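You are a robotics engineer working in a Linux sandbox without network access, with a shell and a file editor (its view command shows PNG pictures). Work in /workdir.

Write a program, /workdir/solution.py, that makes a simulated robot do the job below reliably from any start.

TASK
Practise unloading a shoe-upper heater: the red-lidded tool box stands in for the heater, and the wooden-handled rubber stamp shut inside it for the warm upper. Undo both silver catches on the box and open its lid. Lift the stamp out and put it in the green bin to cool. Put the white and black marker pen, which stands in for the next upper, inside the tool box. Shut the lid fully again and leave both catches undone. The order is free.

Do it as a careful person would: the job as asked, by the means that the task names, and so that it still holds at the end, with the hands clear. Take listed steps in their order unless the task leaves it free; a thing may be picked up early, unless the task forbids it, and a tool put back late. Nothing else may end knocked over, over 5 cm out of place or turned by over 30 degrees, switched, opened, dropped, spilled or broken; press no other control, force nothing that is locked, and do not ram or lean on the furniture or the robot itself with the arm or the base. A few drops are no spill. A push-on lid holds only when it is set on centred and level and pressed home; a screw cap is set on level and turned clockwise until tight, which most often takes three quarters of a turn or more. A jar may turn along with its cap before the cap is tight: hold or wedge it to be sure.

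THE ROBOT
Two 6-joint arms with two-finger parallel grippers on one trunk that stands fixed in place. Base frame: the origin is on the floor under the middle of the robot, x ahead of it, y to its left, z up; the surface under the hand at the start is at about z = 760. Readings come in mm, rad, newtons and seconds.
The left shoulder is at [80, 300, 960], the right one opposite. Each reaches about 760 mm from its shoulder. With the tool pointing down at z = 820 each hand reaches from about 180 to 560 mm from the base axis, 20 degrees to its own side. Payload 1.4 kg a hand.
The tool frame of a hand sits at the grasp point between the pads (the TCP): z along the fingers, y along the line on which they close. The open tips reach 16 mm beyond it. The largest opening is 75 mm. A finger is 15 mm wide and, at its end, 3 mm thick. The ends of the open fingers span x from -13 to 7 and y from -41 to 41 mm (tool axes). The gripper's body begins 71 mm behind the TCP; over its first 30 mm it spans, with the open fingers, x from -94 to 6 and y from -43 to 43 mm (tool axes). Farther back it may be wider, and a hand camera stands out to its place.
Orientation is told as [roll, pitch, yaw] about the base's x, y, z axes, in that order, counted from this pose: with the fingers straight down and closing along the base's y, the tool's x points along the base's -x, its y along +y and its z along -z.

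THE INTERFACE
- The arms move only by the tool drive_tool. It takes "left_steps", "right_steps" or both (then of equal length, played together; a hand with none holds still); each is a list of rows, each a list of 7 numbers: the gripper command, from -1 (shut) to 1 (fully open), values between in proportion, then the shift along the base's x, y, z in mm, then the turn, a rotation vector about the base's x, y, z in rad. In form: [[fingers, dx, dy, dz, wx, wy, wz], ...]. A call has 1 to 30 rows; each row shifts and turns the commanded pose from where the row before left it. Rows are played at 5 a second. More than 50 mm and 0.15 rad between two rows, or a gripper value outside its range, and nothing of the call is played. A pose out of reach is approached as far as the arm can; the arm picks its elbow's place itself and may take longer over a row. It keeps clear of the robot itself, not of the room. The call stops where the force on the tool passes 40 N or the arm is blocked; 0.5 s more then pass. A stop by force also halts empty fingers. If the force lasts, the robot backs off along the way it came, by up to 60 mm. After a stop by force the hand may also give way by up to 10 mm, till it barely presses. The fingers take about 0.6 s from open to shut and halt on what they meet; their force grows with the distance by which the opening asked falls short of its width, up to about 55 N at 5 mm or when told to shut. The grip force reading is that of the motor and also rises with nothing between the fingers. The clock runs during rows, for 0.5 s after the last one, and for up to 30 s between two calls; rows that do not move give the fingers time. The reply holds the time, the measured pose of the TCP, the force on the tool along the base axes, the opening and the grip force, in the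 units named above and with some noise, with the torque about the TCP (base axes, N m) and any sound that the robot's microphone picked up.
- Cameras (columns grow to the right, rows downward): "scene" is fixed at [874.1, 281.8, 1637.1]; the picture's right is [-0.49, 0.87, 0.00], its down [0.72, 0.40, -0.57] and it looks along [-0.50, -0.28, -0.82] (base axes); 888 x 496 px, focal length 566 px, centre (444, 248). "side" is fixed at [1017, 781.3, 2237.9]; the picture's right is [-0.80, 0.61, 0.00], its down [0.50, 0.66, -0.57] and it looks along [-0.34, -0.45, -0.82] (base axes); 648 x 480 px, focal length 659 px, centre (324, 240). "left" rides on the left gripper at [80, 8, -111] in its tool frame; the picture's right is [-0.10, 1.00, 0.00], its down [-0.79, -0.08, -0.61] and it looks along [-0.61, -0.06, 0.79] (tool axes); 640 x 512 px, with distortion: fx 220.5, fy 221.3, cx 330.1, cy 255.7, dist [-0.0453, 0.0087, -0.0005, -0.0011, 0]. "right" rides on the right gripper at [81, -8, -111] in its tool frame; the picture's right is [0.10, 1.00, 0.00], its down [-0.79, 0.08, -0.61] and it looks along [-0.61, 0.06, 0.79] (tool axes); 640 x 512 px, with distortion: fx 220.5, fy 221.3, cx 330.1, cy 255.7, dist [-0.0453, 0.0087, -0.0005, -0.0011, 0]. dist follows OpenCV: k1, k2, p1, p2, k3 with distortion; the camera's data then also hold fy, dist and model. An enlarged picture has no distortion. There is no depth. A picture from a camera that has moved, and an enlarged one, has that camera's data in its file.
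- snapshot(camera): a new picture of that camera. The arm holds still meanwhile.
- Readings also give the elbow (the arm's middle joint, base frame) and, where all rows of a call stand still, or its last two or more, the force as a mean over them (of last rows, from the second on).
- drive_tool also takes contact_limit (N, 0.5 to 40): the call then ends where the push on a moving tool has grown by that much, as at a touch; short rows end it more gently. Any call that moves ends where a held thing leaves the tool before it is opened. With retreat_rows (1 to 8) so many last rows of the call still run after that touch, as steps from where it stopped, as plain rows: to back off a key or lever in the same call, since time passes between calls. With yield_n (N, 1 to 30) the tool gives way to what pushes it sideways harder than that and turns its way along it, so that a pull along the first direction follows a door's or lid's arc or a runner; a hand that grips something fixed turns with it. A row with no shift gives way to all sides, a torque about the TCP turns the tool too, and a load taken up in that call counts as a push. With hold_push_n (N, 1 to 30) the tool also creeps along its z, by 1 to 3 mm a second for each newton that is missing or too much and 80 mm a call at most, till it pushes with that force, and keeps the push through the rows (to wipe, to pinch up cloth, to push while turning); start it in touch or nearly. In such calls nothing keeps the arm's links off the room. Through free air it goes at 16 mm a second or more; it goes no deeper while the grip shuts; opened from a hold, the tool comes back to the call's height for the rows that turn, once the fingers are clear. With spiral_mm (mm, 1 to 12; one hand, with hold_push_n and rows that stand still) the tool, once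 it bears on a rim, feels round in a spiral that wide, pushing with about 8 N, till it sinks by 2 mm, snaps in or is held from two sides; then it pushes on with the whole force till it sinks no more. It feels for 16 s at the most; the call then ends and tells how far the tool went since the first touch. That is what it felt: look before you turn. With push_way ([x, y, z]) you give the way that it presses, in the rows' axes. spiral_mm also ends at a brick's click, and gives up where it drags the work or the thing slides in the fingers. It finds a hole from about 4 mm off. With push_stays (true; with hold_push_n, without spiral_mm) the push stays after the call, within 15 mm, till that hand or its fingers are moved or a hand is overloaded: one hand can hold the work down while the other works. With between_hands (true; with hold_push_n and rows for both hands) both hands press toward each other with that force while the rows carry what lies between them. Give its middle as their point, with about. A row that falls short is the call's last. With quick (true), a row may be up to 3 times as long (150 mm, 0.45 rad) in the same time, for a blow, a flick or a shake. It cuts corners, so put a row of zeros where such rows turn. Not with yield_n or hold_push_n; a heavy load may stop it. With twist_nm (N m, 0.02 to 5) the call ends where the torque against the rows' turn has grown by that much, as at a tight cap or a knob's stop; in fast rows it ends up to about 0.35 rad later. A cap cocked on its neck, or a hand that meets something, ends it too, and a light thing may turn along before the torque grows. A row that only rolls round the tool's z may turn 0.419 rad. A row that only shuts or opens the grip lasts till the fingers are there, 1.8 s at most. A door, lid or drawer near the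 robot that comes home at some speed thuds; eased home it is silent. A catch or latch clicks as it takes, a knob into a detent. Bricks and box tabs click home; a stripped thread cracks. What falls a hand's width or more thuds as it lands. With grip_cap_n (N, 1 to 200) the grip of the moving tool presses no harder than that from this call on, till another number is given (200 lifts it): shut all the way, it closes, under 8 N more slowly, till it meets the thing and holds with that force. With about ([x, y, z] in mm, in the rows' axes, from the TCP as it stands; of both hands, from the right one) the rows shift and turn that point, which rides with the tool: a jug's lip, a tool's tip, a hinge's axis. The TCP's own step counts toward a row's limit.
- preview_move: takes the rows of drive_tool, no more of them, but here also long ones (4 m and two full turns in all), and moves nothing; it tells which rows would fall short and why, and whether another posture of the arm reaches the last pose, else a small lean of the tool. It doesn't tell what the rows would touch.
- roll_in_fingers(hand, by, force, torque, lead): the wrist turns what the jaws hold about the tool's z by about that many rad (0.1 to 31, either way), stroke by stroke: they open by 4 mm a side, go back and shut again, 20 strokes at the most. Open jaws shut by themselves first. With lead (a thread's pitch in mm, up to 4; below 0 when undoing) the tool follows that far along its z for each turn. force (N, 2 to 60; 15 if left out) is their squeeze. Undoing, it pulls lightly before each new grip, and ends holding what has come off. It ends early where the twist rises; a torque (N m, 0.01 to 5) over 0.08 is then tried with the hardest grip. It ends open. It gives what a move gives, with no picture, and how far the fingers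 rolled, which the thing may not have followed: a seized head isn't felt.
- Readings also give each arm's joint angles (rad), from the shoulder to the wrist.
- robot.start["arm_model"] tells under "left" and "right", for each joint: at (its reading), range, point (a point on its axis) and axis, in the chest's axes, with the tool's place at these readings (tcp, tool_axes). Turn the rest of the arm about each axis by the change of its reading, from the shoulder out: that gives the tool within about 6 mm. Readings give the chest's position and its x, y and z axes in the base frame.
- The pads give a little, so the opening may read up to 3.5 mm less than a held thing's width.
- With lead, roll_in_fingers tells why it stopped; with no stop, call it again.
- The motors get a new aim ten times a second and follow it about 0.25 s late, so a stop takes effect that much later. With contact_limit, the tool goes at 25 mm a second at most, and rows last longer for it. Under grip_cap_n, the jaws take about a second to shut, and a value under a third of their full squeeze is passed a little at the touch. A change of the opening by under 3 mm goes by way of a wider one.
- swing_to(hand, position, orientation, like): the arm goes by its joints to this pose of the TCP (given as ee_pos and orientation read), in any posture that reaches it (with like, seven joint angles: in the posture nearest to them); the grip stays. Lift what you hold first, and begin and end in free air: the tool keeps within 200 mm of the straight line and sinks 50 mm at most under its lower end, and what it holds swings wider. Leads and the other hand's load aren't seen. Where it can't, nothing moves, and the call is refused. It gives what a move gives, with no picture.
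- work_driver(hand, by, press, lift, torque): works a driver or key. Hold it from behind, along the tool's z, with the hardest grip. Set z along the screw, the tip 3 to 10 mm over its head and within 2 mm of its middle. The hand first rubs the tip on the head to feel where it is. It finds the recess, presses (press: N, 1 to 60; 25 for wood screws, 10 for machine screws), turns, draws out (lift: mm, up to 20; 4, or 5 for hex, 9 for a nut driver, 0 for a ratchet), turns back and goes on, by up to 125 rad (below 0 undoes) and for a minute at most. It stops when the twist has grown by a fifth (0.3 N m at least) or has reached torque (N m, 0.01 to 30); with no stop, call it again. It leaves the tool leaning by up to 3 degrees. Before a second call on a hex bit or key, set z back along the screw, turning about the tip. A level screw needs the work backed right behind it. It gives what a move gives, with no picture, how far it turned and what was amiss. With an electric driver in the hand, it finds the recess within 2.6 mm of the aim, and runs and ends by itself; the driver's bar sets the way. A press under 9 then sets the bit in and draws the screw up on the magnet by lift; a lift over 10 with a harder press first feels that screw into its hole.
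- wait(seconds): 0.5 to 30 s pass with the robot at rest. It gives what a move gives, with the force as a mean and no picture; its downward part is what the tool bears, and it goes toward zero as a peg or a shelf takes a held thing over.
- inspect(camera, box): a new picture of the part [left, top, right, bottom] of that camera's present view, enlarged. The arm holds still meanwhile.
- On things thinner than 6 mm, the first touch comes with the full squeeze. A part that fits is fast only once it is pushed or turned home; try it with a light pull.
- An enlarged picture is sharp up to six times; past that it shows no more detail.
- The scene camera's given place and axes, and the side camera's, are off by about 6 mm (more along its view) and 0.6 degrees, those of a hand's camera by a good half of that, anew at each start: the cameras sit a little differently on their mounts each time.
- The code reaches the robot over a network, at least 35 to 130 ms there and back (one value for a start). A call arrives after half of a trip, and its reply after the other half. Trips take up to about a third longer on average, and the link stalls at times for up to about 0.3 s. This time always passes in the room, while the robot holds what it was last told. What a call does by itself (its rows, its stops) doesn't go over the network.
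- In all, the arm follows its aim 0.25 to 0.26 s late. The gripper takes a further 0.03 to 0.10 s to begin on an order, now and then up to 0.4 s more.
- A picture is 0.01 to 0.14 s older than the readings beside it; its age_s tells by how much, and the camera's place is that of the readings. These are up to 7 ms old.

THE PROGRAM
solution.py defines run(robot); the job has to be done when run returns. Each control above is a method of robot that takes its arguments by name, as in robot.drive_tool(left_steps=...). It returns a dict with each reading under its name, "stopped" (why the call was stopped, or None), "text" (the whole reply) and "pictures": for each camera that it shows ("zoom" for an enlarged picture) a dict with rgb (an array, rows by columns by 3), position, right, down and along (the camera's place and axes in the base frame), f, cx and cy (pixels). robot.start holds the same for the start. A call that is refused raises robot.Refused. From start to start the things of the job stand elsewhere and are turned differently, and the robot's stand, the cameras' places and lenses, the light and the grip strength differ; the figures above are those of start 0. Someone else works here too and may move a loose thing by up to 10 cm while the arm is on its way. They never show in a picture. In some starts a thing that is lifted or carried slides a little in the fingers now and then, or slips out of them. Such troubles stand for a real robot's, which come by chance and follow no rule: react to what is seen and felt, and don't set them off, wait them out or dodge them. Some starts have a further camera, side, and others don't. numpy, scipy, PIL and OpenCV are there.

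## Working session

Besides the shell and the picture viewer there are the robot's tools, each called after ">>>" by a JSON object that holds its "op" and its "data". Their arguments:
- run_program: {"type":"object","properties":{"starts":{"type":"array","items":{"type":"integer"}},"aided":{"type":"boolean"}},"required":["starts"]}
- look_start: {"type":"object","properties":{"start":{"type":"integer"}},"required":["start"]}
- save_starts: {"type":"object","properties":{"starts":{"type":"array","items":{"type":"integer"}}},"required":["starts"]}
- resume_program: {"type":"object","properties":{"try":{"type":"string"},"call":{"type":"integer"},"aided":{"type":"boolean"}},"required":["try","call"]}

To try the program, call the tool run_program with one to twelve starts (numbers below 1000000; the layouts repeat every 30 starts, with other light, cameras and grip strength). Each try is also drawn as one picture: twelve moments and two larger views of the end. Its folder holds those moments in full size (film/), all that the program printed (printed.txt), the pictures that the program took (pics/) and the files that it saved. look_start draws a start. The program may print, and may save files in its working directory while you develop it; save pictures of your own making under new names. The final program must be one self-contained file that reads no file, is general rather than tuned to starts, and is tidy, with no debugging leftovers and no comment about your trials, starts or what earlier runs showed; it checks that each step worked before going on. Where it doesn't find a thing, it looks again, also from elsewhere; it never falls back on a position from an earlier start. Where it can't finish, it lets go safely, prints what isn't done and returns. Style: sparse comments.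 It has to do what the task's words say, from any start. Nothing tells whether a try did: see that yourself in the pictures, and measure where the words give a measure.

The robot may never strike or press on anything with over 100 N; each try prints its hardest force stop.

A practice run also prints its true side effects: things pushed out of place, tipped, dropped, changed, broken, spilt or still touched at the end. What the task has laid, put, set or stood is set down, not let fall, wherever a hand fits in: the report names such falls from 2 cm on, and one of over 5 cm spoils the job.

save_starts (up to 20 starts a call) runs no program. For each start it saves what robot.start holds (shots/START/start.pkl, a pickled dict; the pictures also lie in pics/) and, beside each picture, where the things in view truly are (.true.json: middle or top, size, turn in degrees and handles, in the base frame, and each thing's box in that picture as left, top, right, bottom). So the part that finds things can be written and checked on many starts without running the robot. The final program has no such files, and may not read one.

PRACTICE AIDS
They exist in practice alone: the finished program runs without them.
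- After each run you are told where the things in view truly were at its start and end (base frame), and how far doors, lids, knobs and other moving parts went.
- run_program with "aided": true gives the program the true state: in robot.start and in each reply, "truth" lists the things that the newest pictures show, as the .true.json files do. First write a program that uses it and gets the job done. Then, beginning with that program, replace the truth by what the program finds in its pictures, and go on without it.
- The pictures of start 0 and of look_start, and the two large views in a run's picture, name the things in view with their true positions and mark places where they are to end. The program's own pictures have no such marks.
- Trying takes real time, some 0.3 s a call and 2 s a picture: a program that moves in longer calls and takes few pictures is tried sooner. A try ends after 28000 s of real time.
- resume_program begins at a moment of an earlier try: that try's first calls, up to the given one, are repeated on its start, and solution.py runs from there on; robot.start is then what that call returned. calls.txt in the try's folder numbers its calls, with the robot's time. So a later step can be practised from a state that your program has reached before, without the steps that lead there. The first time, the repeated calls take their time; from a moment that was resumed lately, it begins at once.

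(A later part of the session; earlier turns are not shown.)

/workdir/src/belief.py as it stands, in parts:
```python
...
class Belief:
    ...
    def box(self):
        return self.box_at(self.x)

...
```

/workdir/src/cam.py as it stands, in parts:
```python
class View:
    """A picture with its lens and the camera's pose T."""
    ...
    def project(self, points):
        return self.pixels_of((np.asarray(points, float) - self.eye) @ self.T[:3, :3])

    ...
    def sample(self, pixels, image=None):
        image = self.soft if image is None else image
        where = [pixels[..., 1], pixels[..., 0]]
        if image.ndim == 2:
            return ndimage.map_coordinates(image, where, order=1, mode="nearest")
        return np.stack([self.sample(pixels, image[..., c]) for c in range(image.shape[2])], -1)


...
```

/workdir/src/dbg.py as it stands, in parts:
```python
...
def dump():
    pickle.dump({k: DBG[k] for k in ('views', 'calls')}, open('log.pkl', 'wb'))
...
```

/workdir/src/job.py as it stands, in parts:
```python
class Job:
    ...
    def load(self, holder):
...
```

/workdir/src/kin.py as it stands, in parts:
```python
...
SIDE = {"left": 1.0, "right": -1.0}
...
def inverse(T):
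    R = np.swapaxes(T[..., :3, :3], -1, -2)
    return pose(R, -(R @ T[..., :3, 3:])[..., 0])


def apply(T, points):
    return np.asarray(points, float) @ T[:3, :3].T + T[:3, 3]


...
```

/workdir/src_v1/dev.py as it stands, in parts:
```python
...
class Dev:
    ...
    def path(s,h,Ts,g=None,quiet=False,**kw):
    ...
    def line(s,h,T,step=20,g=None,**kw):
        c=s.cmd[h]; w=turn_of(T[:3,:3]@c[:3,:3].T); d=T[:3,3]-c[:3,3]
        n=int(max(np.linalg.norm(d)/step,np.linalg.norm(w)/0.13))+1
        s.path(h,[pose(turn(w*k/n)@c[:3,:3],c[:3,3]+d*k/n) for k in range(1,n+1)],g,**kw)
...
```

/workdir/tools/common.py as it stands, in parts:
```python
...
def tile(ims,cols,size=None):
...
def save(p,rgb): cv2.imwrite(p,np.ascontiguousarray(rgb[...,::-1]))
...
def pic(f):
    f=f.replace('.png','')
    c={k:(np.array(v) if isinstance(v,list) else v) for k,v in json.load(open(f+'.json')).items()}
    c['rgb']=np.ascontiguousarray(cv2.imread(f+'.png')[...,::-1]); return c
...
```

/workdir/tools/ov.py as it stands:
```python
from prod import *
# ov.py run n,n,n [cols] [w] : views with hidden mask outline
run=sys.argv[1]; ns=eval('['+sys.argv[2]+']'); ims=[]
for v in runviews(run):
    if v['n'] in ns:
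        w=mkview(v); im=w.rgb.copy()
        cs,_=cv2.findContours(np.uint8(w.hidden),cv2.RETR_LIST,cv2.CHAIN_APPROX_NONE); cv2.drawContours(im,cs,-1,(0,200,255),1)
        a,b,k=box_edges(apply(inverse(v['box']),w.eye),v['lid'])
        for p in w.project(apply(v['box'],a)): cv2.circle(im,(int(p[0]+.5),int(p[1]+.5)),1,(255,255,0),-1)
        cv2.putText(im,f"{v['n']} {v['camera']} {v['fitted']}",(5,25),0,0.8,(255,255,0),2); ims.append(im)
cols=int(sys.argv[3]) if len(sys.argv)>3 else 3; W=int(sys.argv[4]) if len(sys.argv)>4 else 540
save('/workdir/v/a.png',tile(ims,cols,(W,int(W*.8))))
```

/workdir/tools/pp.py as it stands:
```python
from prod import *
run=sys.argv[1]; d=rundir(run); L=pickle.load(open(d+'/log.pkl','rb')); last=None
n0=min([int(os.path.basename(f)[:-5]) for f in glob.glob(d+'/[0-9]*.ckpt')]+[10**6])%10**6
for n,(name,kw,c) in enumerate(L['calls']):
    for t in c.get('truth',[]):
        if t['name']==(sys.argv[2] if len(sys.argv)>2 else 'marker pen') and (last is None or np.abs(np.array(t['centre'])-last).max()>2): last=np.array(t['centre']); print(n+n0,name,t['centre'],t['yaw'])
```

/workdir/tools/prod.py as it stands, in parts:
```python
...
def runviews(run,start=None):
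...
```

```bash
cd /workdir && cat tools/cl.py; cat src/kin.py; python3 - <<'E'
import pickle,numpy as np
np.set_printoptions(precision=2,suppress=True,linewidth=200)
L=pickle.load(open('runs/039_start24/log.pkl','rb'))
for a,b,h in ((96,106,'left'),(212,226,'right'),(246,254,'left')):
  for i in range(a,b):
    n,kw,c=L['calls'][i]
    if h+'_joint angles' in c: print(i,n,len(kw.get(h+'_steps',[])),round(c['time_s'],1),np.array(c[h+'_joint angles']),np.array(c[h+'_ee_pos']),np.array(c[h+'_wrist_force']),c[h+'_opening'],c['stopped'])
  print()
print(L['calls'][103][2]['text']); print(np.array(L['calls'][103][1]['left_steps']))
print(L['calls'][251][2]['text']); print(np.array(L['calls'][251][1]['left_steps']))
E
```

```text
from prod import *
np.set_printoptions(precision=1,suppress=True,linewidth=200)
run=sys.argv[1]; d=rundir(run); L=pickle.load(open(d+'/log.pkl','rb')); a,b=int(sys.argv[2]),int(sys.argv[3])
n0=min([int(os.path.basename(f)[:-5]) for f in glob.glob(d+'/[0-9]*.ckpt')]+[10**6])%10**6
for n in range(a,b+1):
    name,kw,c=L['calls'][n-n0]
    if name!='drive_tool': print(n,name,kw); continue
    h='left' if 'left_steps' in kw else 'right'; v=[v for v in L['views'] if v['n']<=n][-1]; B=v['box']
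    now=[x[2] for x in L['calls'][:v['n']-n0+1] if 'left_opening' in x[2]][-1]
    T=tool_pose(h,Q(c,h)+v['q'][h]-Q(now,h)); rows=np.array(kw[h+'_steps'])
    print(n,h[0],len(rows),'cmd',rows[:,1:4].sum(0)@B[:3,:3],'tip',apply(inverse(B)@T,TIP),'F',np.array(c[h+'_wrist_force'])@B[:3,:3],'op',c[h+'_opening'],'t',c['time_s'],(c['stopped'] or '')[:30])
from collections import namedtuple
from contextlib import suppress
from itertools import product

import cv2
import numpy as np
from scipy import ndimage
from scipy.sparse import csgraph
from scipy.spatial.transform import Rotation

SIDE = {"left": 1.0, "right": -1.0}
UPPER_ARM, FOREARM, FOREARM_BEND, WRIST_LINK = 264.0, 252.2, 0.2402, 74.0
WRIST_IN_TOOL = np.array([-44.0, 0.0, -166.3])
JOINT_LOW = np.array([-2.583, -1.536, 0.035, -1.536, 0.035, -2.059])
JOINT_HIGH = np.array([3.019, 2.059, 3.054, 1.536, 3.107, 2.059])
UP = np.array([0.0, 0.0, 1.0])


def unit(v):
    v = np.asarray(v, float)
    return v / np.maximum(np.linalg.norm(v, axis=-1, keepdims=True), 1e-9)


def turn(rotvec):
    return Rotation.from_rotvec(rotvec).as_matrix()


def turn_of(R):
    return Rotation.from_matrix(R).as_rotvec()


def pose(R=np.eye(3), p=np.zeros(3)):
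    R, p = np.asarray(R, float), np.asarray(p, float)
    T = np.zeros(np.broadcast_shapes(R.shape[:-2], p.shape[:-1]) + (4, 4))
    T[..., :3, :3], T[..., :3, 3], T[..., 3, 3] = R, p, 1
    return T


def inverse(T):
    R = np.swapaxes(T[..., :3, :3], -1, -2)
    return pose(R, -(R @ T[..., :3, 3:])[..., 0])


def apply(T, points):
    return np.asarray(points, float) @ T[:3, :3].T + T[:3, 3]


def shifted(T, by):
    return pose(T[..., :3, :3], T[..., :3, 3] + by)


def axes(z, y):
    """Tool axes with the fingers along z, closing as nearly as possible along y."""
    z = unit(z)
    x = unit(np.cross(y, z))
    return np.stack(np.broadcast_arrays(x, np.cross(z, x), z), -1)


def arm_root(hand):
    return np.array([60.0, 300.0 * SIDE[hand], 960.0])


def arm_frames(hand, q):
    """Poses of the upper arm, forearm, wrist link and tool, each with z along the link."""
    q = np.asarray(q, float)
    s = SIDE[hand]
    az = -s * q[..., 0]
    zero = np.zeros_like(az)
    out = np.stack([np.cos(az), np.sin(az), zero], -1)
    across = np.stack([-np.sin(az), np.cos(az), zero], -1)

    def link(angle):
        sin, cos = np.sin(angle)[..., None], np.cos(angle)[..., None]
        return np.stack([cos * out - sin * UP, across, sin * out + cos * UP], -1)

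    upper = link(q[..., 1])
    fore = link(q[..., 1] + q[..., 2] - FOREARM_BEND)
    wrist = link(q[..., 1] + q[..., 2] + q[..., 3])
    shoulder = arm_root(hand) + 20 * out
    elbow = shoulder + UPPER_ARM * upper[..., 2]
    centre = elbow + FOREARM * fore[..., 2] + WRIST_LINK * wrist[..., 2]
    yaw, roll = (s * (q[..., 4] - np.pi / 2))[..., None], (-s * q[..., 5])[..., None]
    z = np.cos(yaw) * wrist[..., 2] + np.sin(yaw) * across
    y0 = np.cos(yaw) * across - np.sin(yaw) * wrist[..., 2]
    x = np.cos(roll) * wrist[..., 0] + np.sin(roll) * y0
    tool = np.stack([x, np.cross(z, x), z], -1)
    return (pose(upper, shoulder), pose(fore, elbow), pose(wrist, centre),
            pose(tool, centre - tool @ WRIST_IN_TOOL))


def tool_pose(hand, q):
    return arm_frames(hand, q)[3]


def joints_for(hand, T):
    """Elbow-up joint angles for tool poses, and how far (rad) they keep from any limit."""
    s = SIDE[hand]
    R = T[..., :3, :3]
    centre = T[..., :3, 3] + R @ WRIST_IN_TOOL - arm_root(hand)
    az = np.arctan2(centre[..., 1], centre[..., 0])
    zero = np.zeros_like(az)
    out = np.stack([np.cos(az), np.sin(az), zero], -1)
    across = np.stack([-np.sin(az), np.cos(az), zero], -1)
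    z = R[..., 2]
    pitch = np.arctan2((z * out).sum(-1), z[..., 2])
    pitch = np.where(pitch < -1.0, pitch + 2 * np.pi, pitch)
    yaw = np.arcsin(np.clip((z * across).sum(-1), -1, 1))
    x0 = np.cos(pitch)[..., None] * out - np.sin(pitch)[..., None] * UP
    roll = np.arctan2((R[..., 0] * np.cross(z, x0)).sum(-1), (R[..., 0] * x0).sum(-1))
    radius = np.hypot(centre[..., 0], centre[..., 1])
    r = radius - 20 - WRIST_LINK * np.sin(pitch)
    h = centre[..., 2] - WRIST_LINK * np.cos(pitch)
    cos = (r * r + h * h - UPPER_ARM ** 2 - FOREARM ** 2) / (2 * UPPER_ARM * FOREARM)
    bend = np.arccos(np.clip(cos, -1, 1))
    lift = np.arctan2(r, h) - np.arctan2(FOREARM * np.sin(bend), UPPER_ARM + FOREARM * np.cos(bend))
    elbow = bend + FOREARM_BEND
    q = np.stack([-s * az, lift, elbow, pitch - lift - elbow, np.pi / 2 + s * yaw, -s * roll], -1)
    slack = np.minimum(q - JOINT_LOW, JOINT_HIGH - q).min(-1)
    slack = np.minimum(slack, np.where(cos > 1, -0.25 - (cos - 1), bend - 0.25))
    return q, np.minimum(slack, (radius - 60) / 200)
96 drive_tool 7 138.2 [ 0.53  0.69  0.    1.66 -0.84  1.32 -1.5 ] [ 623.5  -25.6 1046.6] [-2.2  1.2  0.7] 24.1 None
97 drive_tool 3 139.7 [ 0.53  0.69  0.    1.66 -0.84  1.32 -1.5 ] [ 623.6  -25.8 1045.1] [-1.8  2.  -0.1] 19.6 None
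98 drive_tool 12 142.2 [ 0.54  0.8   0.    1.42 -0.72  1.34 -1.5 ] [ 649.2  -50.4 1060. ] [-0.1  0.1 -0.9] 7.5 stopped in row 10 (left hand): the held thing left the tool; the commanded pose is now the measured one
99 swing_to 0 143.5 [ 0.54  0.8   0.    1.42 -0.72  1.34 -1.5 ] [ 649.5  -50.  1060.1] [ 1.6 -0.3  0.8] 7.5 None
100 drive_tool 2 144.5 [ 0.55  0.81  0.    1.38 -0.68  1.34 -1.51] [ 652.9  -54.8 1061.4] [-10.8   7.3   1.7] 7.8 None
101 drive_tool 9 146.8 [ 0.56  0.88  0.    1.14 -0.41  1.36 -1.53] [ 671.5  -72.2 1065.5] [-9.7  5.9  1.3] 7.7 None
102 drive_tool 8 149.0 [ 0.56  0.97  0.    0.87 -0.14  1.36 -1.55] [ 684.7  -85.5 1067.3] [-4.1  2.7  2.2] 7.7 None
103 drive_tool 11 151.8 [ 0.57  1.29  0.    0.37  0.33  1.37 -1.57] [694.  -96.4 972. ] [ 9.6 -4.7 -3.3] 7.7 None
104 drive_tool 3 153.7 [ 0.57  1.28  0.    0.31  0.22  1.37 -1.56] [ 702.  -102.7 1035.4] [ 6.1 -2.4 -3.2] 50.6 None
105 drive_tool 16 157.9 [ 0.55  0.67  0.    1.32 -0.26  1.33 -1.56] [ 638.1  -48.2 1088.8] [-4.6  2.6 -3.6] 50.6 stopped in row 16 (left hand): the arm was blocked; the commanded pose is now the measured one

212 drive_tool 21 343.6 [ 0.35  0.01  0.    2.   -0.24  1.98 -1.32] [ 541.  -236.1 1127.1] [-1.9 -0.3  4.1] 74.7 None
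213 wait 0 345.0 [ 0.35  0.01  0.    2.   -0.24  1.98 -1.32] [ 541.  -236.1 1127. ] [-2.2  0.2  4.1] 74.7 None
215 drive_tool 3 346.8 [ 0.35  0.02  0.    2.   -0.22  1.97 -1.32] [ 540.9 -235.7 1115.5] [0.8 0.1 2.7] 44.6 None
216 drive_tool 1 347.6 [ 0.35  0.02  0.    2.01 -0.23  1.98 -1.32] [ 541.5 -235.3 1110.8] [-0.8  0.5  4.9] 44.9 None
217 drive_tool 1 348.3 [ 0.35  0.02  0.    2.01 -0.23  1.98 -1.32] [ 541.  -233.8 1110.4] [-0.3  0.3  5.3] 44.5 None
218 drive_tool 1 349.1 [ 0.35  0.02  0.    2.01 -0.23  1.98 -1.32] [ 540.9 -233.9 1110.3] [-2.1 -1.4  3.6] 44.5 None
219 drive_tool 1 349.9 [ 0.36  0.02  0.    2.01 -0.23  1.99 -1.32] [ 540.6 -233.8 1110.2] [-1.6 -1.3  6. ] 44.5 None
220 drive_tool 1 350.6 [ 0.35  0.02  0.    2.01 -0.23  1.98 -1.32] [ 541.4 -235.2 1109.9] [-2.6 -1.3  3.7] 44.2 None
221 drive_tool 9 353.0 [ 0.3   0.22  0.    1.81 -0.26  1.93 -1.34] [ 597.9 -238.7 1110. ] [-7.3 -2.7  1.5] 44.5 None
222 drive_tool 3 355.8 [ 0.29  0.24  0.    1.81 -0.26  1.92 -1.34] [ 600.5 -237.1 1102. ] [-1.6  0.1  0.8] 0.1 None
223 drive_tool 3 357.1 [ 0.29  0.23  0.    1.81 -0.29  1.92 -1.33] [ 601.5 -239.4 1115.5] [-4.  -0.9  1.7] 39.6 None
224 drive_tool 10 359.9 [ 0.37 -0.06  0.    2.06 -0.26  2.   -1.32] [ 522.9 -235.8 1127.4] [3.7 0.6 0.2] 40.1 None
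225 drive_tool 3 361.2 [ 0.37 -0.06  0.    2.07 -0.26  2.   -1.32] [ 522.7 -235.9 1125.2] [2.3 0.6 0.8] 75.0 None

246 wait 0 395.0 [ 0.46  0.82  0.    1.13 -0.24  1.25 -1.57] [ 687.7  -23.4 1068.2] [-5.8  3.3 -0.2] 75.0 None
248 drive_tool 3 396.6 [ 0.46  0.82  0.    1.13 -0.24  1.25 -1.57] [ 687.8  -23.7 1069.4] [-4.1  1.2  1.1] 45.2 None
249 drive_tool 15 400.2 [ 0.49  1.33  0.    0.32  0.3   1.29 -1.56] [723.5 -56.7 971.7] [ 0.9  1.  -4.7] 45.5 None
250 drive_tool 3 402.7 [ 0.49  1.25  0.    0.31  0.18  1.3  -1.56] [ 727.2  -59.2 1061.6] [-7.4  4.4  0.4] 13.4 None
251 drive_tool 10 405.3 [ 0.48  0.98  0.    0.75 -0.19  1.29 -1.55] [ 713.7  -40.1 1134.6] [-12.    5.3   1.4] 12.2 None
252 drive_tool 16 409.1 [ 0.47  0.92  0.    1.   -0.24  1.28 -1.55] [ 704.6  -32.6 1066.5] [ 4.4 -3.3 -0.2] 12.2 None
253 drive_tool 8 411.2 [ 0.45  0.8   0.    1.23 -0.38  1.26 -1.54] [ 686.   -15.1 1068. ] [ 6.3 -3.9  0.7] 11.1 None

time_s: 151.8
left_ee_pos: [694.0, -96.4, 972.0]
left_orientation: [1.163, -0.082, -2.323]
left_wrist_force: [9.6, -4.7, -3.3]
left_torque: [0.55, 0.61, -0.33]
left_opening: 7.7
left_grasp_force: 39.7
left_joint angles: [0.572, 1.288, 0.0, 0.372, 0.326, 1.374, -1.567]
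left_elbow: [290.6, 150.9, 1034.0]
right_ee_pos: [343.8, -345.8, 1093.1]
right_orientation: [-0.049, -0.506, -0.082]
right_wrist_force: [0.3, -0.2, -0.4]
right_torque: [-0.02, -0.01, -0.02]
right_opening: 75.1
right_grasp_force: 0.0
right_joint angles: [-0.141, -0.155, 0.0, 1.545, 1.246, 1.592, -0.051]
right_elbow: [38.6, -298.1, 1221.1]
left joints allow a turn about the tool's z of: [0.349, 0.0]
chest position: [-0.1, 0.1, 960.1]
chest axes: [[1.0, 0.0, 0.0], [0.0, 1.0, -0.0001], [0.0, 0.0001, 1.0]]
[[-1.    0.96  1.07  1.55  0.01  0.01  0.  ]
 [-1.    1.46  2.18  2.9   0.02  0.02  0.01]
 [-1.    2.79 -4.28 -1.05  0.01  0.01 -0.  ]
 [-1.    2.74 -4.26 -1.05  0.01  0.01 -0.  ]
 [-1.    1.53 -2.23 -0.46  0.    0.   -0.  ]
 [-1.    1.12 -1.97 -0.59  0.    0.   -0.  ]
 [-1.    1.59 -1.86 -0.05  0.    0.   -0.  ]
 [-1.    0.64 -1.25 -0.38  0.    0.   -0.  ]
 [-1.   -0.05 -0.42 -0.35  0.    0.   -0.  ]
 [-1.   -0.16 -0.16 -0.25  0.    0.   -0.  ]
 [-1.   -0.09 -0.05 -0.11  0.    0.   -0.  ]]
time_s: 405.3
left_ee_pos: [713.7, -40.1, 1134.6]
left_orientation: [1.602, -0.007, -2.323]
left_wrist_force: [-12.0, 5.3, 1.4]
left_torque: [-0.05, 0.26, 0.24]
left_opening: 12.2
left_grasp_force: 23.4
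left_joint angles: [0.476, 0.981, 0.0, 0.747, -0.192, 1.295, -1.553]
left_elbow: [275.6, 190.6, 1108.0]
right_ee_pos: [337.8, -343.2, 1094.5]
right_orientation: [-0.071, -0.503, -0.075]
right_wrist_force: [0.3, 1.3, 0.0]
right_torque: [-0.05, -0.02, 0.02]
right_opening: 75.2
right_grasp_force: 0.1
right_joint angles: [-0.119, -0.175, 0.0, 1.553, 1.258, 1.621, -0.038]
right_elbow: [32.9, -294.3, 1219.3]
left joints allow a turn about the tool's z of: [0.349, -0.698]
chest position: [-0.2, -0.0, 960.1]
chest axes: [[1.0, 0.0, 0.0001], [0.0, 1.0, 0.0], [-0.0001, 0.0, 1.0]]
stops so far: 1
[[-1.    0.27  0.89  1.11 -0.   -0.    0.  ]
 [-1.    0.28  1.78  1.98 -0.   -0.    0.  ]
 [-1.   -0.16  3.04  2.86 -0.   -0.    0.  ]
 [-1.   -0.86  3.4   2.62 -0.   -0.    0.  ]
 [-1.   -1.56  3.75  2.37 -0.   -0.    0.  ]
 [-1.   -1.51  1.3   1.09 -0.   -0.01 -0.  ]
 [-1.   -1.9   1.49  0.97 -0.   -0.01 -0.  ]
 [-1.   -1.89  1.33  1.17 -0.   -0.01 -0.  ]
 [-1.   -1.23  0.84  0.64 -0.   -0.   -0.  ]
 [-1.   -0.53  0.35  0.25 -0.   -0.   -0.  ]]
```

```bash
cd /workdir/tools && python3 ov.py 39.34 33,56,267,284 2 800
```

```text
(no output)
```

View /workdir/v/a.png

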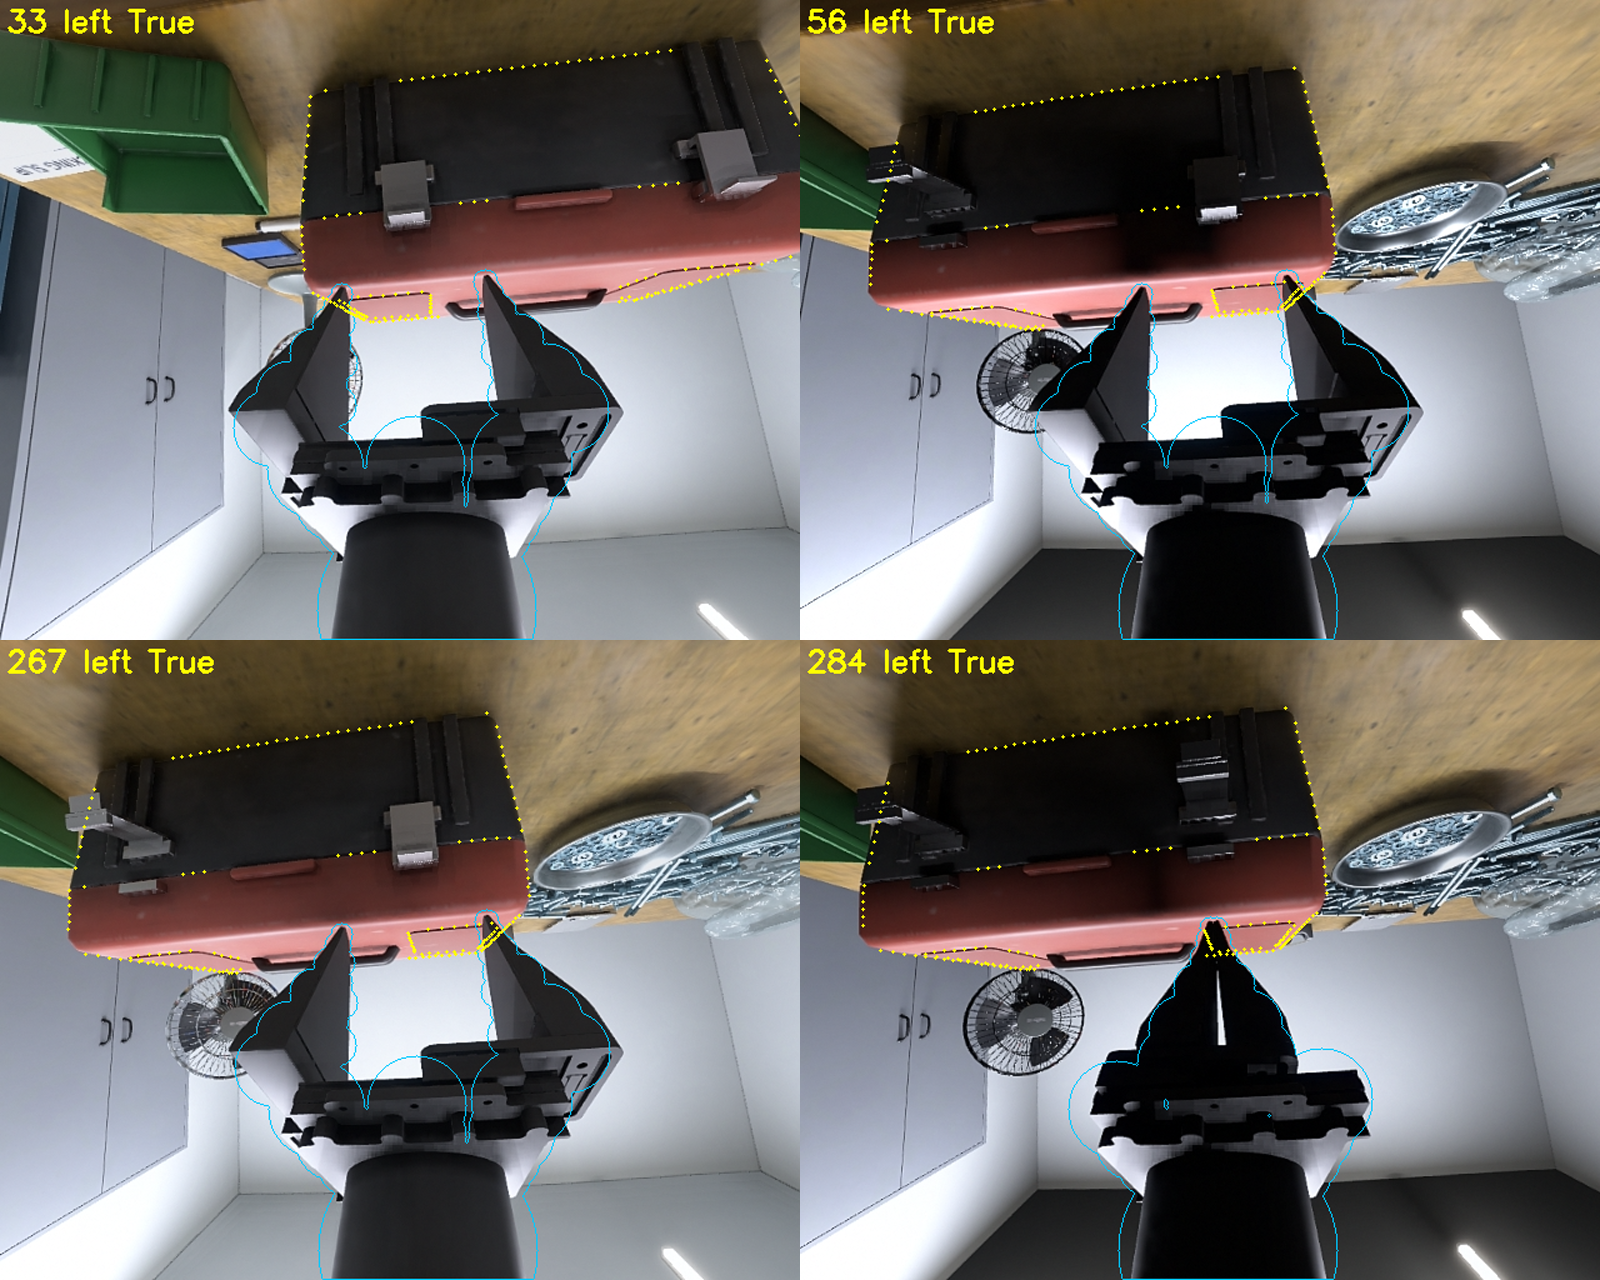

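```bash
cd /workdir/tools && cat ../src/belief.py ../src/cam.py && python3 pp.py 39.24 "tool box"; tail -20 ../runs/039_start24/printed.txt
```

```text
CAMERA_MOUNT = {"left": nudge([80.4, 7.7, -110.9, -0.4965, -0.5473, 1.602]),
                "right": nudge([80.7, -7.8, -110.4, -0.534, -0.4838, 1.4155])}
# The open left gripper's outline as its own camera sees it, in the tool frame; the right is its mirror image.
GRIPPER_OUTLINE = [
    [[6.6, -62.4, -60.6], [6.1, -62.9, -53.4], [7.4, -45.0, -15.4], [6.3, -43.6, -4.9], [6.8, -40.2, 12.5]],
    [[5.7, -40.9, 15.5], [5.8, -37.8, 15.8]],
    [[3.5, -37.6, 15.6], [-6.4, -37.3, 13.9], [-47.9, -37.4, -45.2]],
    [[-38.8, 37.4, -34.8], [-5.8, 36.9, 12.6], [4.6, 37.3, 14.5]],
    [[5.9, 37.9, 15.8], [5.3, 40.8, 15.6]],
    [[6.8, 40.1, 11.9], [6.4, 43.4, -5.3], [7.9, 44.4, -15.1], [6.8, 59.9, -49.4], [6.4, 60.6, -69.3]],
    [[-0.3, -19.0, -70.5], [0.0, 0.5, -70.7]],
    [[0.4, 5.4, -59.7], [0.3, 26.4, -59.7]],
    [[-36.7, -27.7, -101.9], [-36.7, -27.7, -92.2]],
    [[-36.8, 27.4, -93.1], [-36.8, 27.4, -102.4]]]


def gripper_edges(hand):
    pieces = [np.linspace(p, q, int(np.clip(np.linalg.norm(np.subtract(q, p)) / 3, 2, 8)) + 1)
              for line in GRIPPER_OUTLINE for p, q in zip(line, line[1:])]
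    a, b = np.vstack([p[1:] for p in pieces]), np.vstack([p[:-1] for p in pieces])
    if hand == "right":
        a, b = b * [1, -1, 1], a * [1, -1, 1]
    return a, b, np.full(len(a), HAND_EDGE)


class Belief:
    """Kalman filter over the box's place, its lid's angle and the errors of arms and cameras."""

    PLAY = np.array([1.8, 1.8, 1.8, 0.005, 0.005, 0.005])

    def __init__(self):
        spreads = {"box": [15, 15, 0.06], "lid": [0.002]}
        for camera in ("scene", "side"):
            spreads[camera] = [4, 4, 7, 0.007, 0.007, 0.007]
        for hand in SIDE:
            spreads[hand, "joints"] = np.radians([0.8, 0.9, 0.9, 2.2, 1.8, 3.5])
            spreads[hand, "root"] = [3, 3, 2]
            spreads[hand, "mount"] = [2.5, 2.5, 4.5, 0.004, 0.004, 0.004]
            spreads[hand, "play"] = self.PLAY
        ends = np.cumsum([len(s) for s in spreads.values()])
        self.part = {key: slice(end - len(s), end) for (key, s), end in zip(spreads.items(), ends)}
        self.x = np.zeros(ends[-1])
        self.spreads = np.concatenate(list(spreads.values()))
        self.P = np.diag(self.spreads ** 2)
        self.seen_at = {hand: np.zeros(6) for hand in SIDE}

    def box_at(self, x):
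        bx, by, yaw = x[self.part["box"]]
        return pose(turn([0, 0, yaw]), [bx, by, TABLE_Z])

    @property
    def box(self):
        return self.box_at(self.x)

    @property
    def lid(self):
        return self.x[self.part["lid"]][0]

    def reset(self, key, value, spread):
        part = self.part[key]
        self.x[part] = value
        self.P[part, :] = self.P[:, part] = 0
        self.loosen(key, spread)

    def loosen(self, key, spread):
        self.P[self.part[key], self.part[key]] += np.diag(np.square(spread))

    def likeness(self, hand, q):
        return 0.9 * np.exp(-np.sum((q - self.seen_at[hand]) ** 2, axis=-1) / 0.8)

    def tool(self, hand, q, x=None, play=None):
        """Where the tool truly is when the joints read q."""
        x = self.x if x is None else x
        play = self.likeness(hand, q) if play is None else play
        T = shifted(tool_pose(hand, q + x[self.part[hand, "joints"]]), x[self.part[hand, "root"]])
        return T @ nudge(play * x[self.part[hand, "play"]])

    def reading_for(self, hand, T):
        """The joint readings at which the tool truly is at T."""
        offsets = self.x[self.part[hand, "joints"]]
        T = shifted(T, -self.x[self.part[hand, "root"]])
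        play = self.likeness(hand, joints_for(hand, T)[0] - offsets) * self.x[self.part[hand, "play"]]
        return joints_for(hand, T @ inverse(nudge(play)))[0] - offsets

    def absorb(self, G, change, information):
        S = G @ self.P @ G.T
        gain = self.P @ G.T
        self.x = self.x + gain @ np.linalg.solve(S, change)
        self.P = self.P - gain @ np.linalg.solve(information @ S + np.eye(len(S)), information) @ gain.T
        self.P = (self.P + self.P.T) / 2

    def see_gripper(self, hand, view):
        part = self.part[hand, "mount"]
        edges = gripper_edges(hand)
        fit = fit_edges(view, lambda x: edges,
                        lambda x, points, kind: apply(inverse(CAMERA_MOUNT[hand] @ nudge(self.x[part] + x)), points),
                        self.P[part, part], 20)
        if fit.share > 0.7:
            self.absorb(np.eye(len(self.x))[part], fit.x, fit.information)

    def camera_model(self, camera, view, q):
        """The camera's pose as a function of the state."""
        if camera not in SIDE:
            given = view.T
            return lambda x: given @ nudge(x[self.part[camera]])
        part, keep = self.part[camera, "play"], self.likeness(camera, q)
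        self.x[part] *= keep
        self.P[part, :] *= keep
        self.P[:, part] *= keep
        self.loosen((camera, "play"), self.PLAY * np.sqrt(1 - keep ** 2))
        self.seen_at[camera] = q
        return lambda x: self.tool(camera, q, x, 1.0) @ CAMERA_MOUNT[camera] @ nudge(x[self.part[camera, "mount"]])

    def see_box(self, camera, camera_at, view):
        """Fits the box's edges. If a hand's view fits far better once its calibration is doubted, the doubt is kept."""
        start, lid = inverse(self.box) @ camera_at(self.x), self.lid
        _, G = slopes(lambda x: np.r_[nudge_of(inverse(self.box_at(x) @ start) @ camera_at(x)), x[self.part["lid"]]],
                      self.x)

        def placed(x, points, kind):
            points = np.where(kind[:, None] == BODY_EDGE, points, apply(lid_pose(x[6]), points))
            return apply(inverse(start @ nudge(x)), points)

        def fit_with(P):
            return best_fit(view, lambda x: box_edges((start @ nudge(x))[:3, 3], lid + x[6]), placed, G @ P @ G.T)

        P, fit, wide = self.P, fit_with(self.P), ""
        if camera in SIDE and fit.share < 0.7:
            doubt = np.zeros(len(self.x))
            for key in ("joints", "root", "play"):
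                doubt[self.part[camera, key]] = self.spreads[self.part[camera, key]] ** 2
            freer = fit_with(P + np.diag(doubt))
            if freer.count > 1.2 * fit.count + 5 and freer.share > 0.6:
                P, fit, wide = P + np.diag(doubt), freer, "wide"
        surprise = fit.x @ np.linalg.solve(G @ P @ G.T, fit.x)
        good = fit.count >= 25 and fit.share >= 0.5 and (surprise < 60 or fit.share > 0.7)
        note(f"   fit n={fit.count} share={fit.share:.2f} surprise={surprise:.0f} d={fit.x[:3].round(1)} {np.degrees(fit.x[3:]).round(1)} {wide}")
        if good:
            self.P = P
            self.absorb(G, fit.x, fit.information)
        return good


def plan_view(view, image, low, high, z, cell):
    """An image resampled on a level grid (rows along y), and where the picture shows that grid."""
    x, y = np.meshgrid(np.arange(low[0], high[0], cell), np.arange(low[1], high[1], cell))
    pixels = view.project(np.stack([x, y, np.full(x.shape, z)], -1))
    return view.sample(pixels, image), view.shows(pixels)


def find_box(views):
    """x, y and yaw of the largest lid-shaped red patch, with its front toward the robot."""
    low, high, cell = np.array([0.0, -800.0]), np.array([1200.0, 800.0]), 8.0
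    evidence = 0
    for view in views:
        red, shown = plan_view(view, redness(view.soft), low, high, TABLE_Z + 160, cell)
        evidence = evidence + (2 * red - 1) * shown
    x, y = np.meshgrid(*[np.arange(-36, 37) * cell] * 2)
    best = (0.0, None)
    for yaw in np.radians(np.arange(0, 180, 2.5)):
        along, across = x * np.cos(yaw) + y * np.sin(yaw), y * np.cos(yaw) - x * np.sin(yaw)
        out = np.maximum(np.abs(along) - BOX_HALF[0], np.abs(across) - BOX_HALF[1])
        kernel = np.clip(-out / 10, -1, 1) * (out < 35)
        score = cv2.filter2D(np.float32(evidence), -1, np.float32(kernel / np.abs(kernel).sum()))
        row, col = np.unravel_index(score.argmax(), score.shape)
        if score[row, col] > best[0]:
            place = low + cell * np.array([col, row])
            away = place @ [-np.sin(yaw), np.cos(yaw)] > 0
            best = (score[row, col], np.r_[place, yaw if away else yaw - np.pi])
    return best[1] if best[0] > 0.35 else None
class View:
    """A picture with its lens and the camera's pose T."""

    def __init__(self, picture):
        self.rgb = np.ascontiguousarray(np.asarray(picture["rgb"])[..., :3])
        self.soft = cv2.GaussianBlur(self.rgb.astype(np.float32), (0, 0), 0.8)
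        self.hidden = np.zeros(self.rgb.shape[:2], np.float32)
        self.size = np.array(self.rgb.shape[1::-1])
        self.focal = np.array([picture["f"], picture.get("fy", picture["f"])], float)
        self.centre = np.array([picture["cx"], picture["cy"]], float) - 0.5
        self.dist = np.array(picture.get("dist", np.zeros(5)), float)
        R = np.stack([picture[k] for k in ("right", "down", "along")], 1)
        self.T = pose(turn(turn_of(R)), picture["position"])

    @property
    def eye(self):
        return self.T[:3, 3]

    def pixels_of(self, local):
        depth = np.maximum(local[..., 2], 1e-3)
        x, y = local[..., 0] / depth, local[..., 1] / depth
        shrink = np.minimum(1, 3.0 / np.maximum(np.hypot(x, y), 1e-9))
        x, y = x * shrink, y * shrink
        k1, k2, p1, p2 = self.dist[:4]
        rr = x * x + y * y
        gain = 1 + k1 * rr + k2 * rr * rr
        bent = np.stack([x * gain + 2 * p1 * x * y + p2 * (rr + 2 * x * x),
                         y * gain + 2 * p2 * x * y + p1 * (rr + 2 * y * y)], -1)
        return bent * self.focal + self.centre

    def project(self, points):
        return self.pixels_of((np.asarray(points, float) - self.eye) @ self.T[:3, :3])

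    def shows(self, pixels, border=0):
        inside = ((pixels >= border) & (pixels <= self.size - 1 - border)).all(-1)
        return inside & (self.sample(pixels, self.hidden) < 0.5)

    def rays(self, pixels):
        flat = ((np.asarray(pixels, float) - self.centre) / self.focal).reshape(-1, 1, 2)
        xy = cv2.undistortPoints(flat, np.eye(3), self.dist)[:, 0]
        return unit(np.c_[xy, np.ones(len(xy))]) @ self.T[:3, :3].T

    def on_plane(self, pixels, z):
        rays = self.rays(pixels)
        return self.eye + rays * ((z - self.eye[2]) / np.minimum(rays[:, 2:], -1e-3))

    def sample(self, pixels, image=None):
        image = self.soft if image is None else image
        where = [pixels[..., 1], pixels[..., 0]]
        if image.ndim == 2:
            return ndimage.map_coordinates(image, where, order=1, mode="nearest")
        return np.stack([self.sample(pixels, image[..., c]) for c in range(image.shape[2])], -1)


def ramp(x, low, high):
    return np.clip((x - low) / (high - low), 0, 1)


def redness(rgb):
    r, g, b = np.moveaxis(rgb, -1, 0)
    return ramp((r - g - 0.7 * np.maximum(g - b, 0)) / (r + 12), 0.10, 0.22)


def woodness(rgb):
    r, g, b = np.moveaxis(rgb, -1, 0)
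    return ramp((np.minimum(r, g) - b) / (r + 12), 0.06, 0.2) * (1 - redness(rgb)) * (1 - greenness(rgb))


def greenness(rgb):
    r, g, b = np.moveaxis(rgb, -1, 0)
    return ramp((g - np.maximum(r, b)) / (g + 12), 0.10, 0.2)


def darkness(rgb):
    top = rgb.max(-1)
    return ramp(top, 125, 85) * ramp((top - rgb.min(-1)) / (top + 12), 0.36, 0.22)
0 start [575.0, -9.0, 821.0] -135.0
95 drive_tool [572.0, -7.0, 821.0] -135.0
101 drive_tool [576.0, -10.0, 821.0] -135.0
104 drive_tool [577.0, -12.0, 824.0] -135.0
105 drive_tool [576.0, -11.0, 821.0] -135.0
211 drive_tool [533.0, 66.0, 821.0] -150.0
221 drive_tool [555.0, 65.0, 821.0] -144.0
230 drive_tool [561.0, 64.0, 821.0] -142.0
235 drive_tool [583.0, 57.0, 821.0] -135.0
289 drive_tool [575.0, 4.0, 821.0] -133.0
While moving the stamp from the tool box to the green bin: stopped in row 16 (left hand): the arm was blocked; the commanded pose is now the measured one.
While shutting the lid with both catches undone: the fingers don't hold the lid.
While shutting the lid with both catches undone: the fingers don't hold the lid.
```

```bash
cd /workdir/tools && cat > cp.py <<'E'
from prod import *
import re
out=[]
for f in sorted(glob.glob('/workdir/runs/0*/notes.txt')):
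    run=f.split('/')[-2]
    if int(run[:3])<27: continue
    rows=[re.search(r'^(\d+) catch (\S+) (\S+) box.*\[([-\d.]+), ([-\d.]+), ([-\d.]+)\]',l) for l in open(f)]
    rows=[m for m in rows if m]
    if not rows: continue
    try: V=runviews(f"{int(run[:3])}.{run.split('start')[1]}")
    except Exception as e: print(run,e); continue
    for m in rows:
        vs=[v for v in V if v['n']==int(m[1]) and v['camera'] in SIDE]
        if not vs: continue
        v=vs[-1]; x=float(m[2]); st=float(m[4]) if x<0 else float(m[5])
        w=View(pic(v['file'])); w.T=v['T']
        X,Z=np.meshgrid(x+np.arange(-45,46),np.arange(165,60,-1))
        P=np.stack([X,0*X-104,Z],-1).reshape(-1,3)
        patch=w.sample(w.project(apply(v['box'],P))).reshape(X.shape+(3,))
        out.append((run,int(m[1]),x,float(m[3]),st,patch,apply(inverse(v['box']),w.eye)))
pickle.dump(out,open('/tmp/catches.pkl','wb')); print(len(out))
E
python3 cp.py && python3 - <<'E'
import sys; sys.path.insert(0,'/workdir/tools')
from prod import *
o=pickle.load(open('/tmp/catches.pkl','rb'))
f=sorted([r for r in o if r[4]<20],key=lambda r:r[3]); u=sorted([r for r in o if r[4]>=20],key=lambda r:r[5][5:25,30:60].mean())
ims=[]
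for r in f[:10]+f[10::8][:8]+u[:10]+u[10::22][:8]:
    im=cv2.resize(np.uint8(r[5]),None,fx=2,fy=2); cv2.putText(im,f"{r[0][1:3]}.{r[0][9:]} {r[3]}",(2,200),0,.5,(255,255,0),1)
    for z in (123,130,140,150): cv2.line(im,(0,(165-z)*2),(6,(165-z)*2),(0,255,0),1)
    ims.append(im)
save('/workdir/v/a.png',tile(ims,9,(182,210)))
print(np.array([r[6]-[r[2],0,0] for r in o]).min(0),np.array([r[6]-[r[2],0,0] for r in o]).max(0))
E
```

```text
282
[ -17.81 -313.16  197.32] [   1.27 -276.34  259.22]
```

View /workdir/v/a.png

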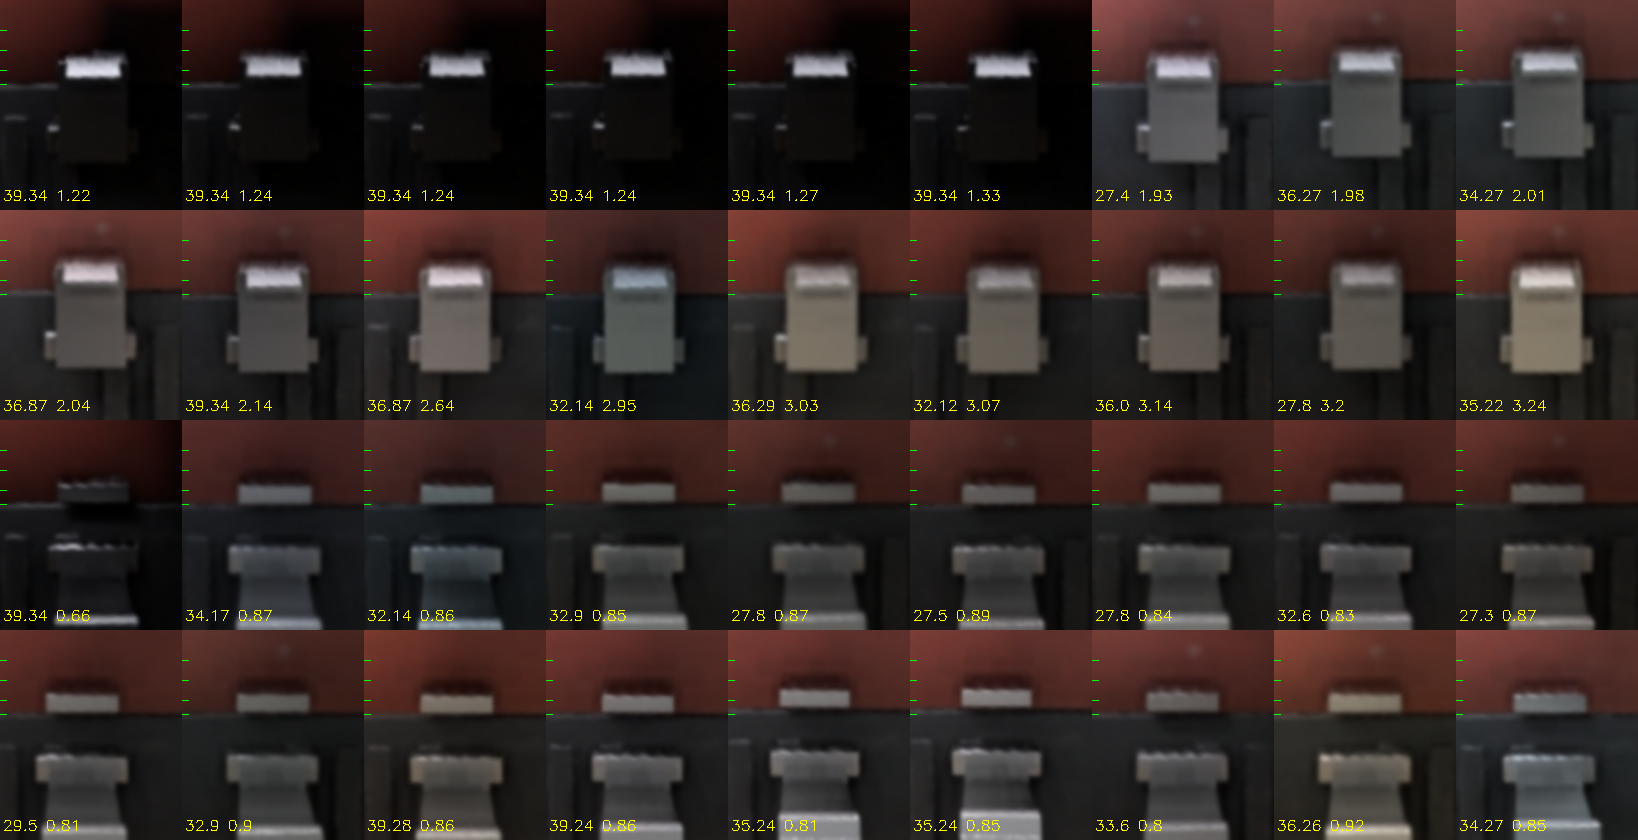

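```bash
cd /workdir/tools && python3 - <<'E'
from prod import *
np.set_printoptions(precision=2,suppress=True,linewidth=200)
o=pickle.load(open('/tmp/catches.pkl','rb'))
def feat(p,z0,z1,fn,off):
    def b(xs): return np.median(fn(p[165-z1:165-z0+1][:,45+np.array(xs)],-1))+off
    return b([-8,-4,0,4,8])/b([-32,-28,28,32])
for z0,z1,fn,of in [(110,119,np.max,5),(110,119,np.min,5),(134,138,np.min,5),(135,138,np.min,5),(134,137,np.min,5),(135,139,np.min,5),(136,139,np.min,5),(133,137,np.min,5)]:
    f=np.sort([feat(r[5],z0,z1,fn,of) for r in o if r[4]<20]); u=np.sort([feat(r[5],z0,z1,fn,of) for r in o if r[4]>=20])
    print(z0,z1,f[:8],u[-5:],[round(feat(r[5],z0,z1,fn,of),2) for r in o if r[4]<20 and r[3]<1.5])
L=pickle.load(open('../runs/039_start24/log.pkl','rb'))
for i in range(200,214):
    n,kw,c=L['calls'][i]
    for h in SIDE:
        if h+'_steps' in kw: print(i,h,len(kw.get(h+'_steps',[])),round(c['time_s'],1),np.array(c[h+'_joint angles']),np.array(c[h+'_ee_pos']),np.array(c[h+'_wrist_force']),c[h+'_opening'],c['stopped'],c.get('heard'))
for i in (209,211,212,221): print(i,[(t['name'],t['centre'],t.get('yaw')) for t in L['calls'][i][2].get('truth',[]) if 'washer' not in t['name'] and 'centre' in t and ('box' in t['name'] or 'pen' in t['name'])])
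E
ls ../runs/039_start24 ../runs/039_start24/film; grep -n -i "someone\|moved" ../runs/039_start24/calls.txt | head; for r in 34.27 35.57; do python3 pp.py $r | head -5; done
```

```text
110 119 [1.22 1.24 1.24 1.24 1.27 1.33 1.93 1.98] [0.93 0.94 0.95 0.95 0.95] [np.float32(1.22), np.float32(1.24), np.float32(1.24), np.float32(1.24), np.float32(1.33), np.float32(1.27)]
110 119 [1.17 1.21 1.23 1.23 1.24 1.29 1.92 2.14] [0.93 0.94 0.95 0.95 0.96] [np.float32(1.23), np.float32(1.17), np.float32(1.24), np.float32(1.21), np.float32(1.29), np.float32(1.23)]
134 138 [1.69 2.   2.14 2.21 2.21 2.25 2.34 2.41] [1.61 1.8  2.15 2.37 2.55] [np.float32(8.0), np.float32(10.54), np.float32(9.99), np.float32(11.62), np.float32(9.79), np.float32(9.75)]
135 138 [1.36 1.75 1.82 1.88 1.93 1.96 1.98 2.01] [1.34 1.47 1.61 2.05 2.44] [np.float32(6.07), np.float32(8.78), np.float32(8.69), np.float32(10.0), np.float32(8.71), np.float32(8.65)]
134 137 [1.93 2.41 2.46 2.5  2.53 2.69 2.71 2.71] [2.12 2.41 2.59 2.63 2.85] [np.float32(9.24), np.float32(11.62), np.float32(11.47), np.float32(12.38), np.float32(10.87), np.float32(11.12)]
135 139 [1.19 1.48 1.57 1.57 1.57 1.63 1.66 1.67] [1.16 1.17 1.24 1.7  2.  ] [np.float32(5.24), np.float32(7.41), np.float32(6.8), np.float32(8.21), np.float32(6.75), np.float32(6.82)]
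136 139 [1.   1.27 1.36 1.38 1.39 1.4  1.4  1.41] [1.03 1.04 1.05 1.43 1.71] [np.float32(3.92), np.float32(5.43), np.float32(5.68), np.float32(7.23), np.float32(5.44), np.float32(5.64)]
133 137 [2.32 2.64 2.68 2.77 2.91 2.92 3.04 3.04] [2.46 2.8  2.8  2.85 2.9 ] [np.float32(10.44), np.float32(12.44), np.float32(12.63), np.float32(13.61), np.float32(12.37), np.float32(12.38)]
200 left 1 317.3 [ 0.63  1.24  0.    0.64  0.89  1.31 -1.69] [555.5 -64.4 799.9] [ 6.7 -4.7 -1.6] 17.0 None None
201 left 1 318.1 [ 0.63  1.25  0.    0.63  0.88  1.31 -1.69] [560.1 -65.1 802. ] [-0.7  0.4 -1.1] 17.0 None None
202 left 7 320.1 [ 0.63  1.28  0.    0.68  0.8   1.31 -1.69] [560.  -65.2 772.7] [ 6.5 -5.   0.5] 17.0 None None
203 left 1 320.9 [ 0.63  1.27  0.    0.7   0.79  1.31 -1.69] [559.8 -63.7 772. ] [ 0.8 -1.1  4.3] 17.0 None None
204 left 3 322.0 [ 0.63  1.27  0.    0.7   0.79  1.31 -1.69] [560.2 -63.9 772.2] [-0.5  0.1  4.8] 17.4 None None
205 left 4 323.6 [ 0.63  1.28  0.    0.67  0.77  1.31 -1.7 ] [566.8 -69.4 775.8] [-2.   0.8  3.3] 33.9 None None
206 left 13 326.9 [ 0.63  1.29  0.    0.37  1.15  1.32 -1.69] [552.  -58.3 842.1] [ 0.1  0.2 -0.8] 33.8 None None
207 left 3 328.5 [ 0.63  1.3   0.    0.3   1.17  1.32 -1.69] [556.9 -62.1 853.8] [ 3.1 -2.2 -1.3] 75.0 None None
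211 left 30 338.8 [-0.13 -0.09  0.    1.52  1.36  1.58  0.03] [ 328.4  335.5 1073.8] [-0.7 -0.3 -3.9] 75.0 None None
212 right 21 343.6 [ 0.35  0.01  0.    2.   -0.24  1.98 -1.32] [ 541.  -236.1 1127.1] [-1.9 -0.3  4.1] 74.7 None None
209 [('left tool box catch', [566.0, 158.0, 854.0], None), ('right tool box catch', [407.0, -1.0, 854.0], None), ('tool box lid', [700.0, -135.0, 978.0], None), ('marker pen', [573.0, -69.0, 772.0], -136.0), ('tool box', [575.0, -10.0, 821.0], -135.0)]
211 [('left tool box catch', [568.0, 230.0, 854.0], None), ('right tool box catch', [374.0, 119.0, 854.0], None), ('tool box lid', [621.0, -88.0, 978.0], None), ('marker pen', [515.0, 9.0, 772.0], -151.0), ('tool box', [533.0, 66.0, 821.0], -150.0)]
212 [('left tool box catch', [568.0, 230.0, 854.0], None), ('right tool box catch', [374.0, 119.0, 854.0], None), ('tool box lid', [621.0, -88.0, 978.0], None), ('marker pen', [516.0, 9.0, 772.0], -151.0), ('tool box', [533.0, 66.0, 821.0], -150.0)]
221 [('left tool box catch', [572.0, 232.0, 854.0], None), ('right tool box catch', [391.0, 100.0, 854.0], None), ('tool box lid', [659.0, -79.0, 978.0], None), ('marker pen', [543.0, 6.0, 772.0], -145.0), ('tool box', [555.0, 65.0, 821.0], -144.0)]
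../runs/039_start24:
0.ckpt
113.ckpt
118.ckpt
136.ckpt
158.ckpt
172.ckpt
187.ckpt
210.ckpt
229.ckpt
24.ckpt
243.ckpt
312.ckpt
bv.pkl
calls.txt
film
film.png
log.pkl
notes.txt
pics
printed.txt
solution.py

../runs/039_start24/film:
00_0s.png
01_32s.png
02_65s.png
03_110s.png
04_147s.png
05_208s.png
06_258s.png
07_331s.png
08_381s.png
09_432s.png
10_477s.png
11_501s.png
0 start [735.0, -92.0, 769.0] -125.0
305 drive_tool [730.0, -89.0, 768.0] -117.0
307 drive_tool [633.0, -154.0, 815.0] -108.0
308 drive_tool [669.0, -267.0, 856.0] -139.0
311 drive_tool [706.0, -242.0, 800.0] -139.0
0 start [735.0, -92.0, 769.0] -125.0
38 drive_tool [824.0, -140.0, 770.0] -117.0
```

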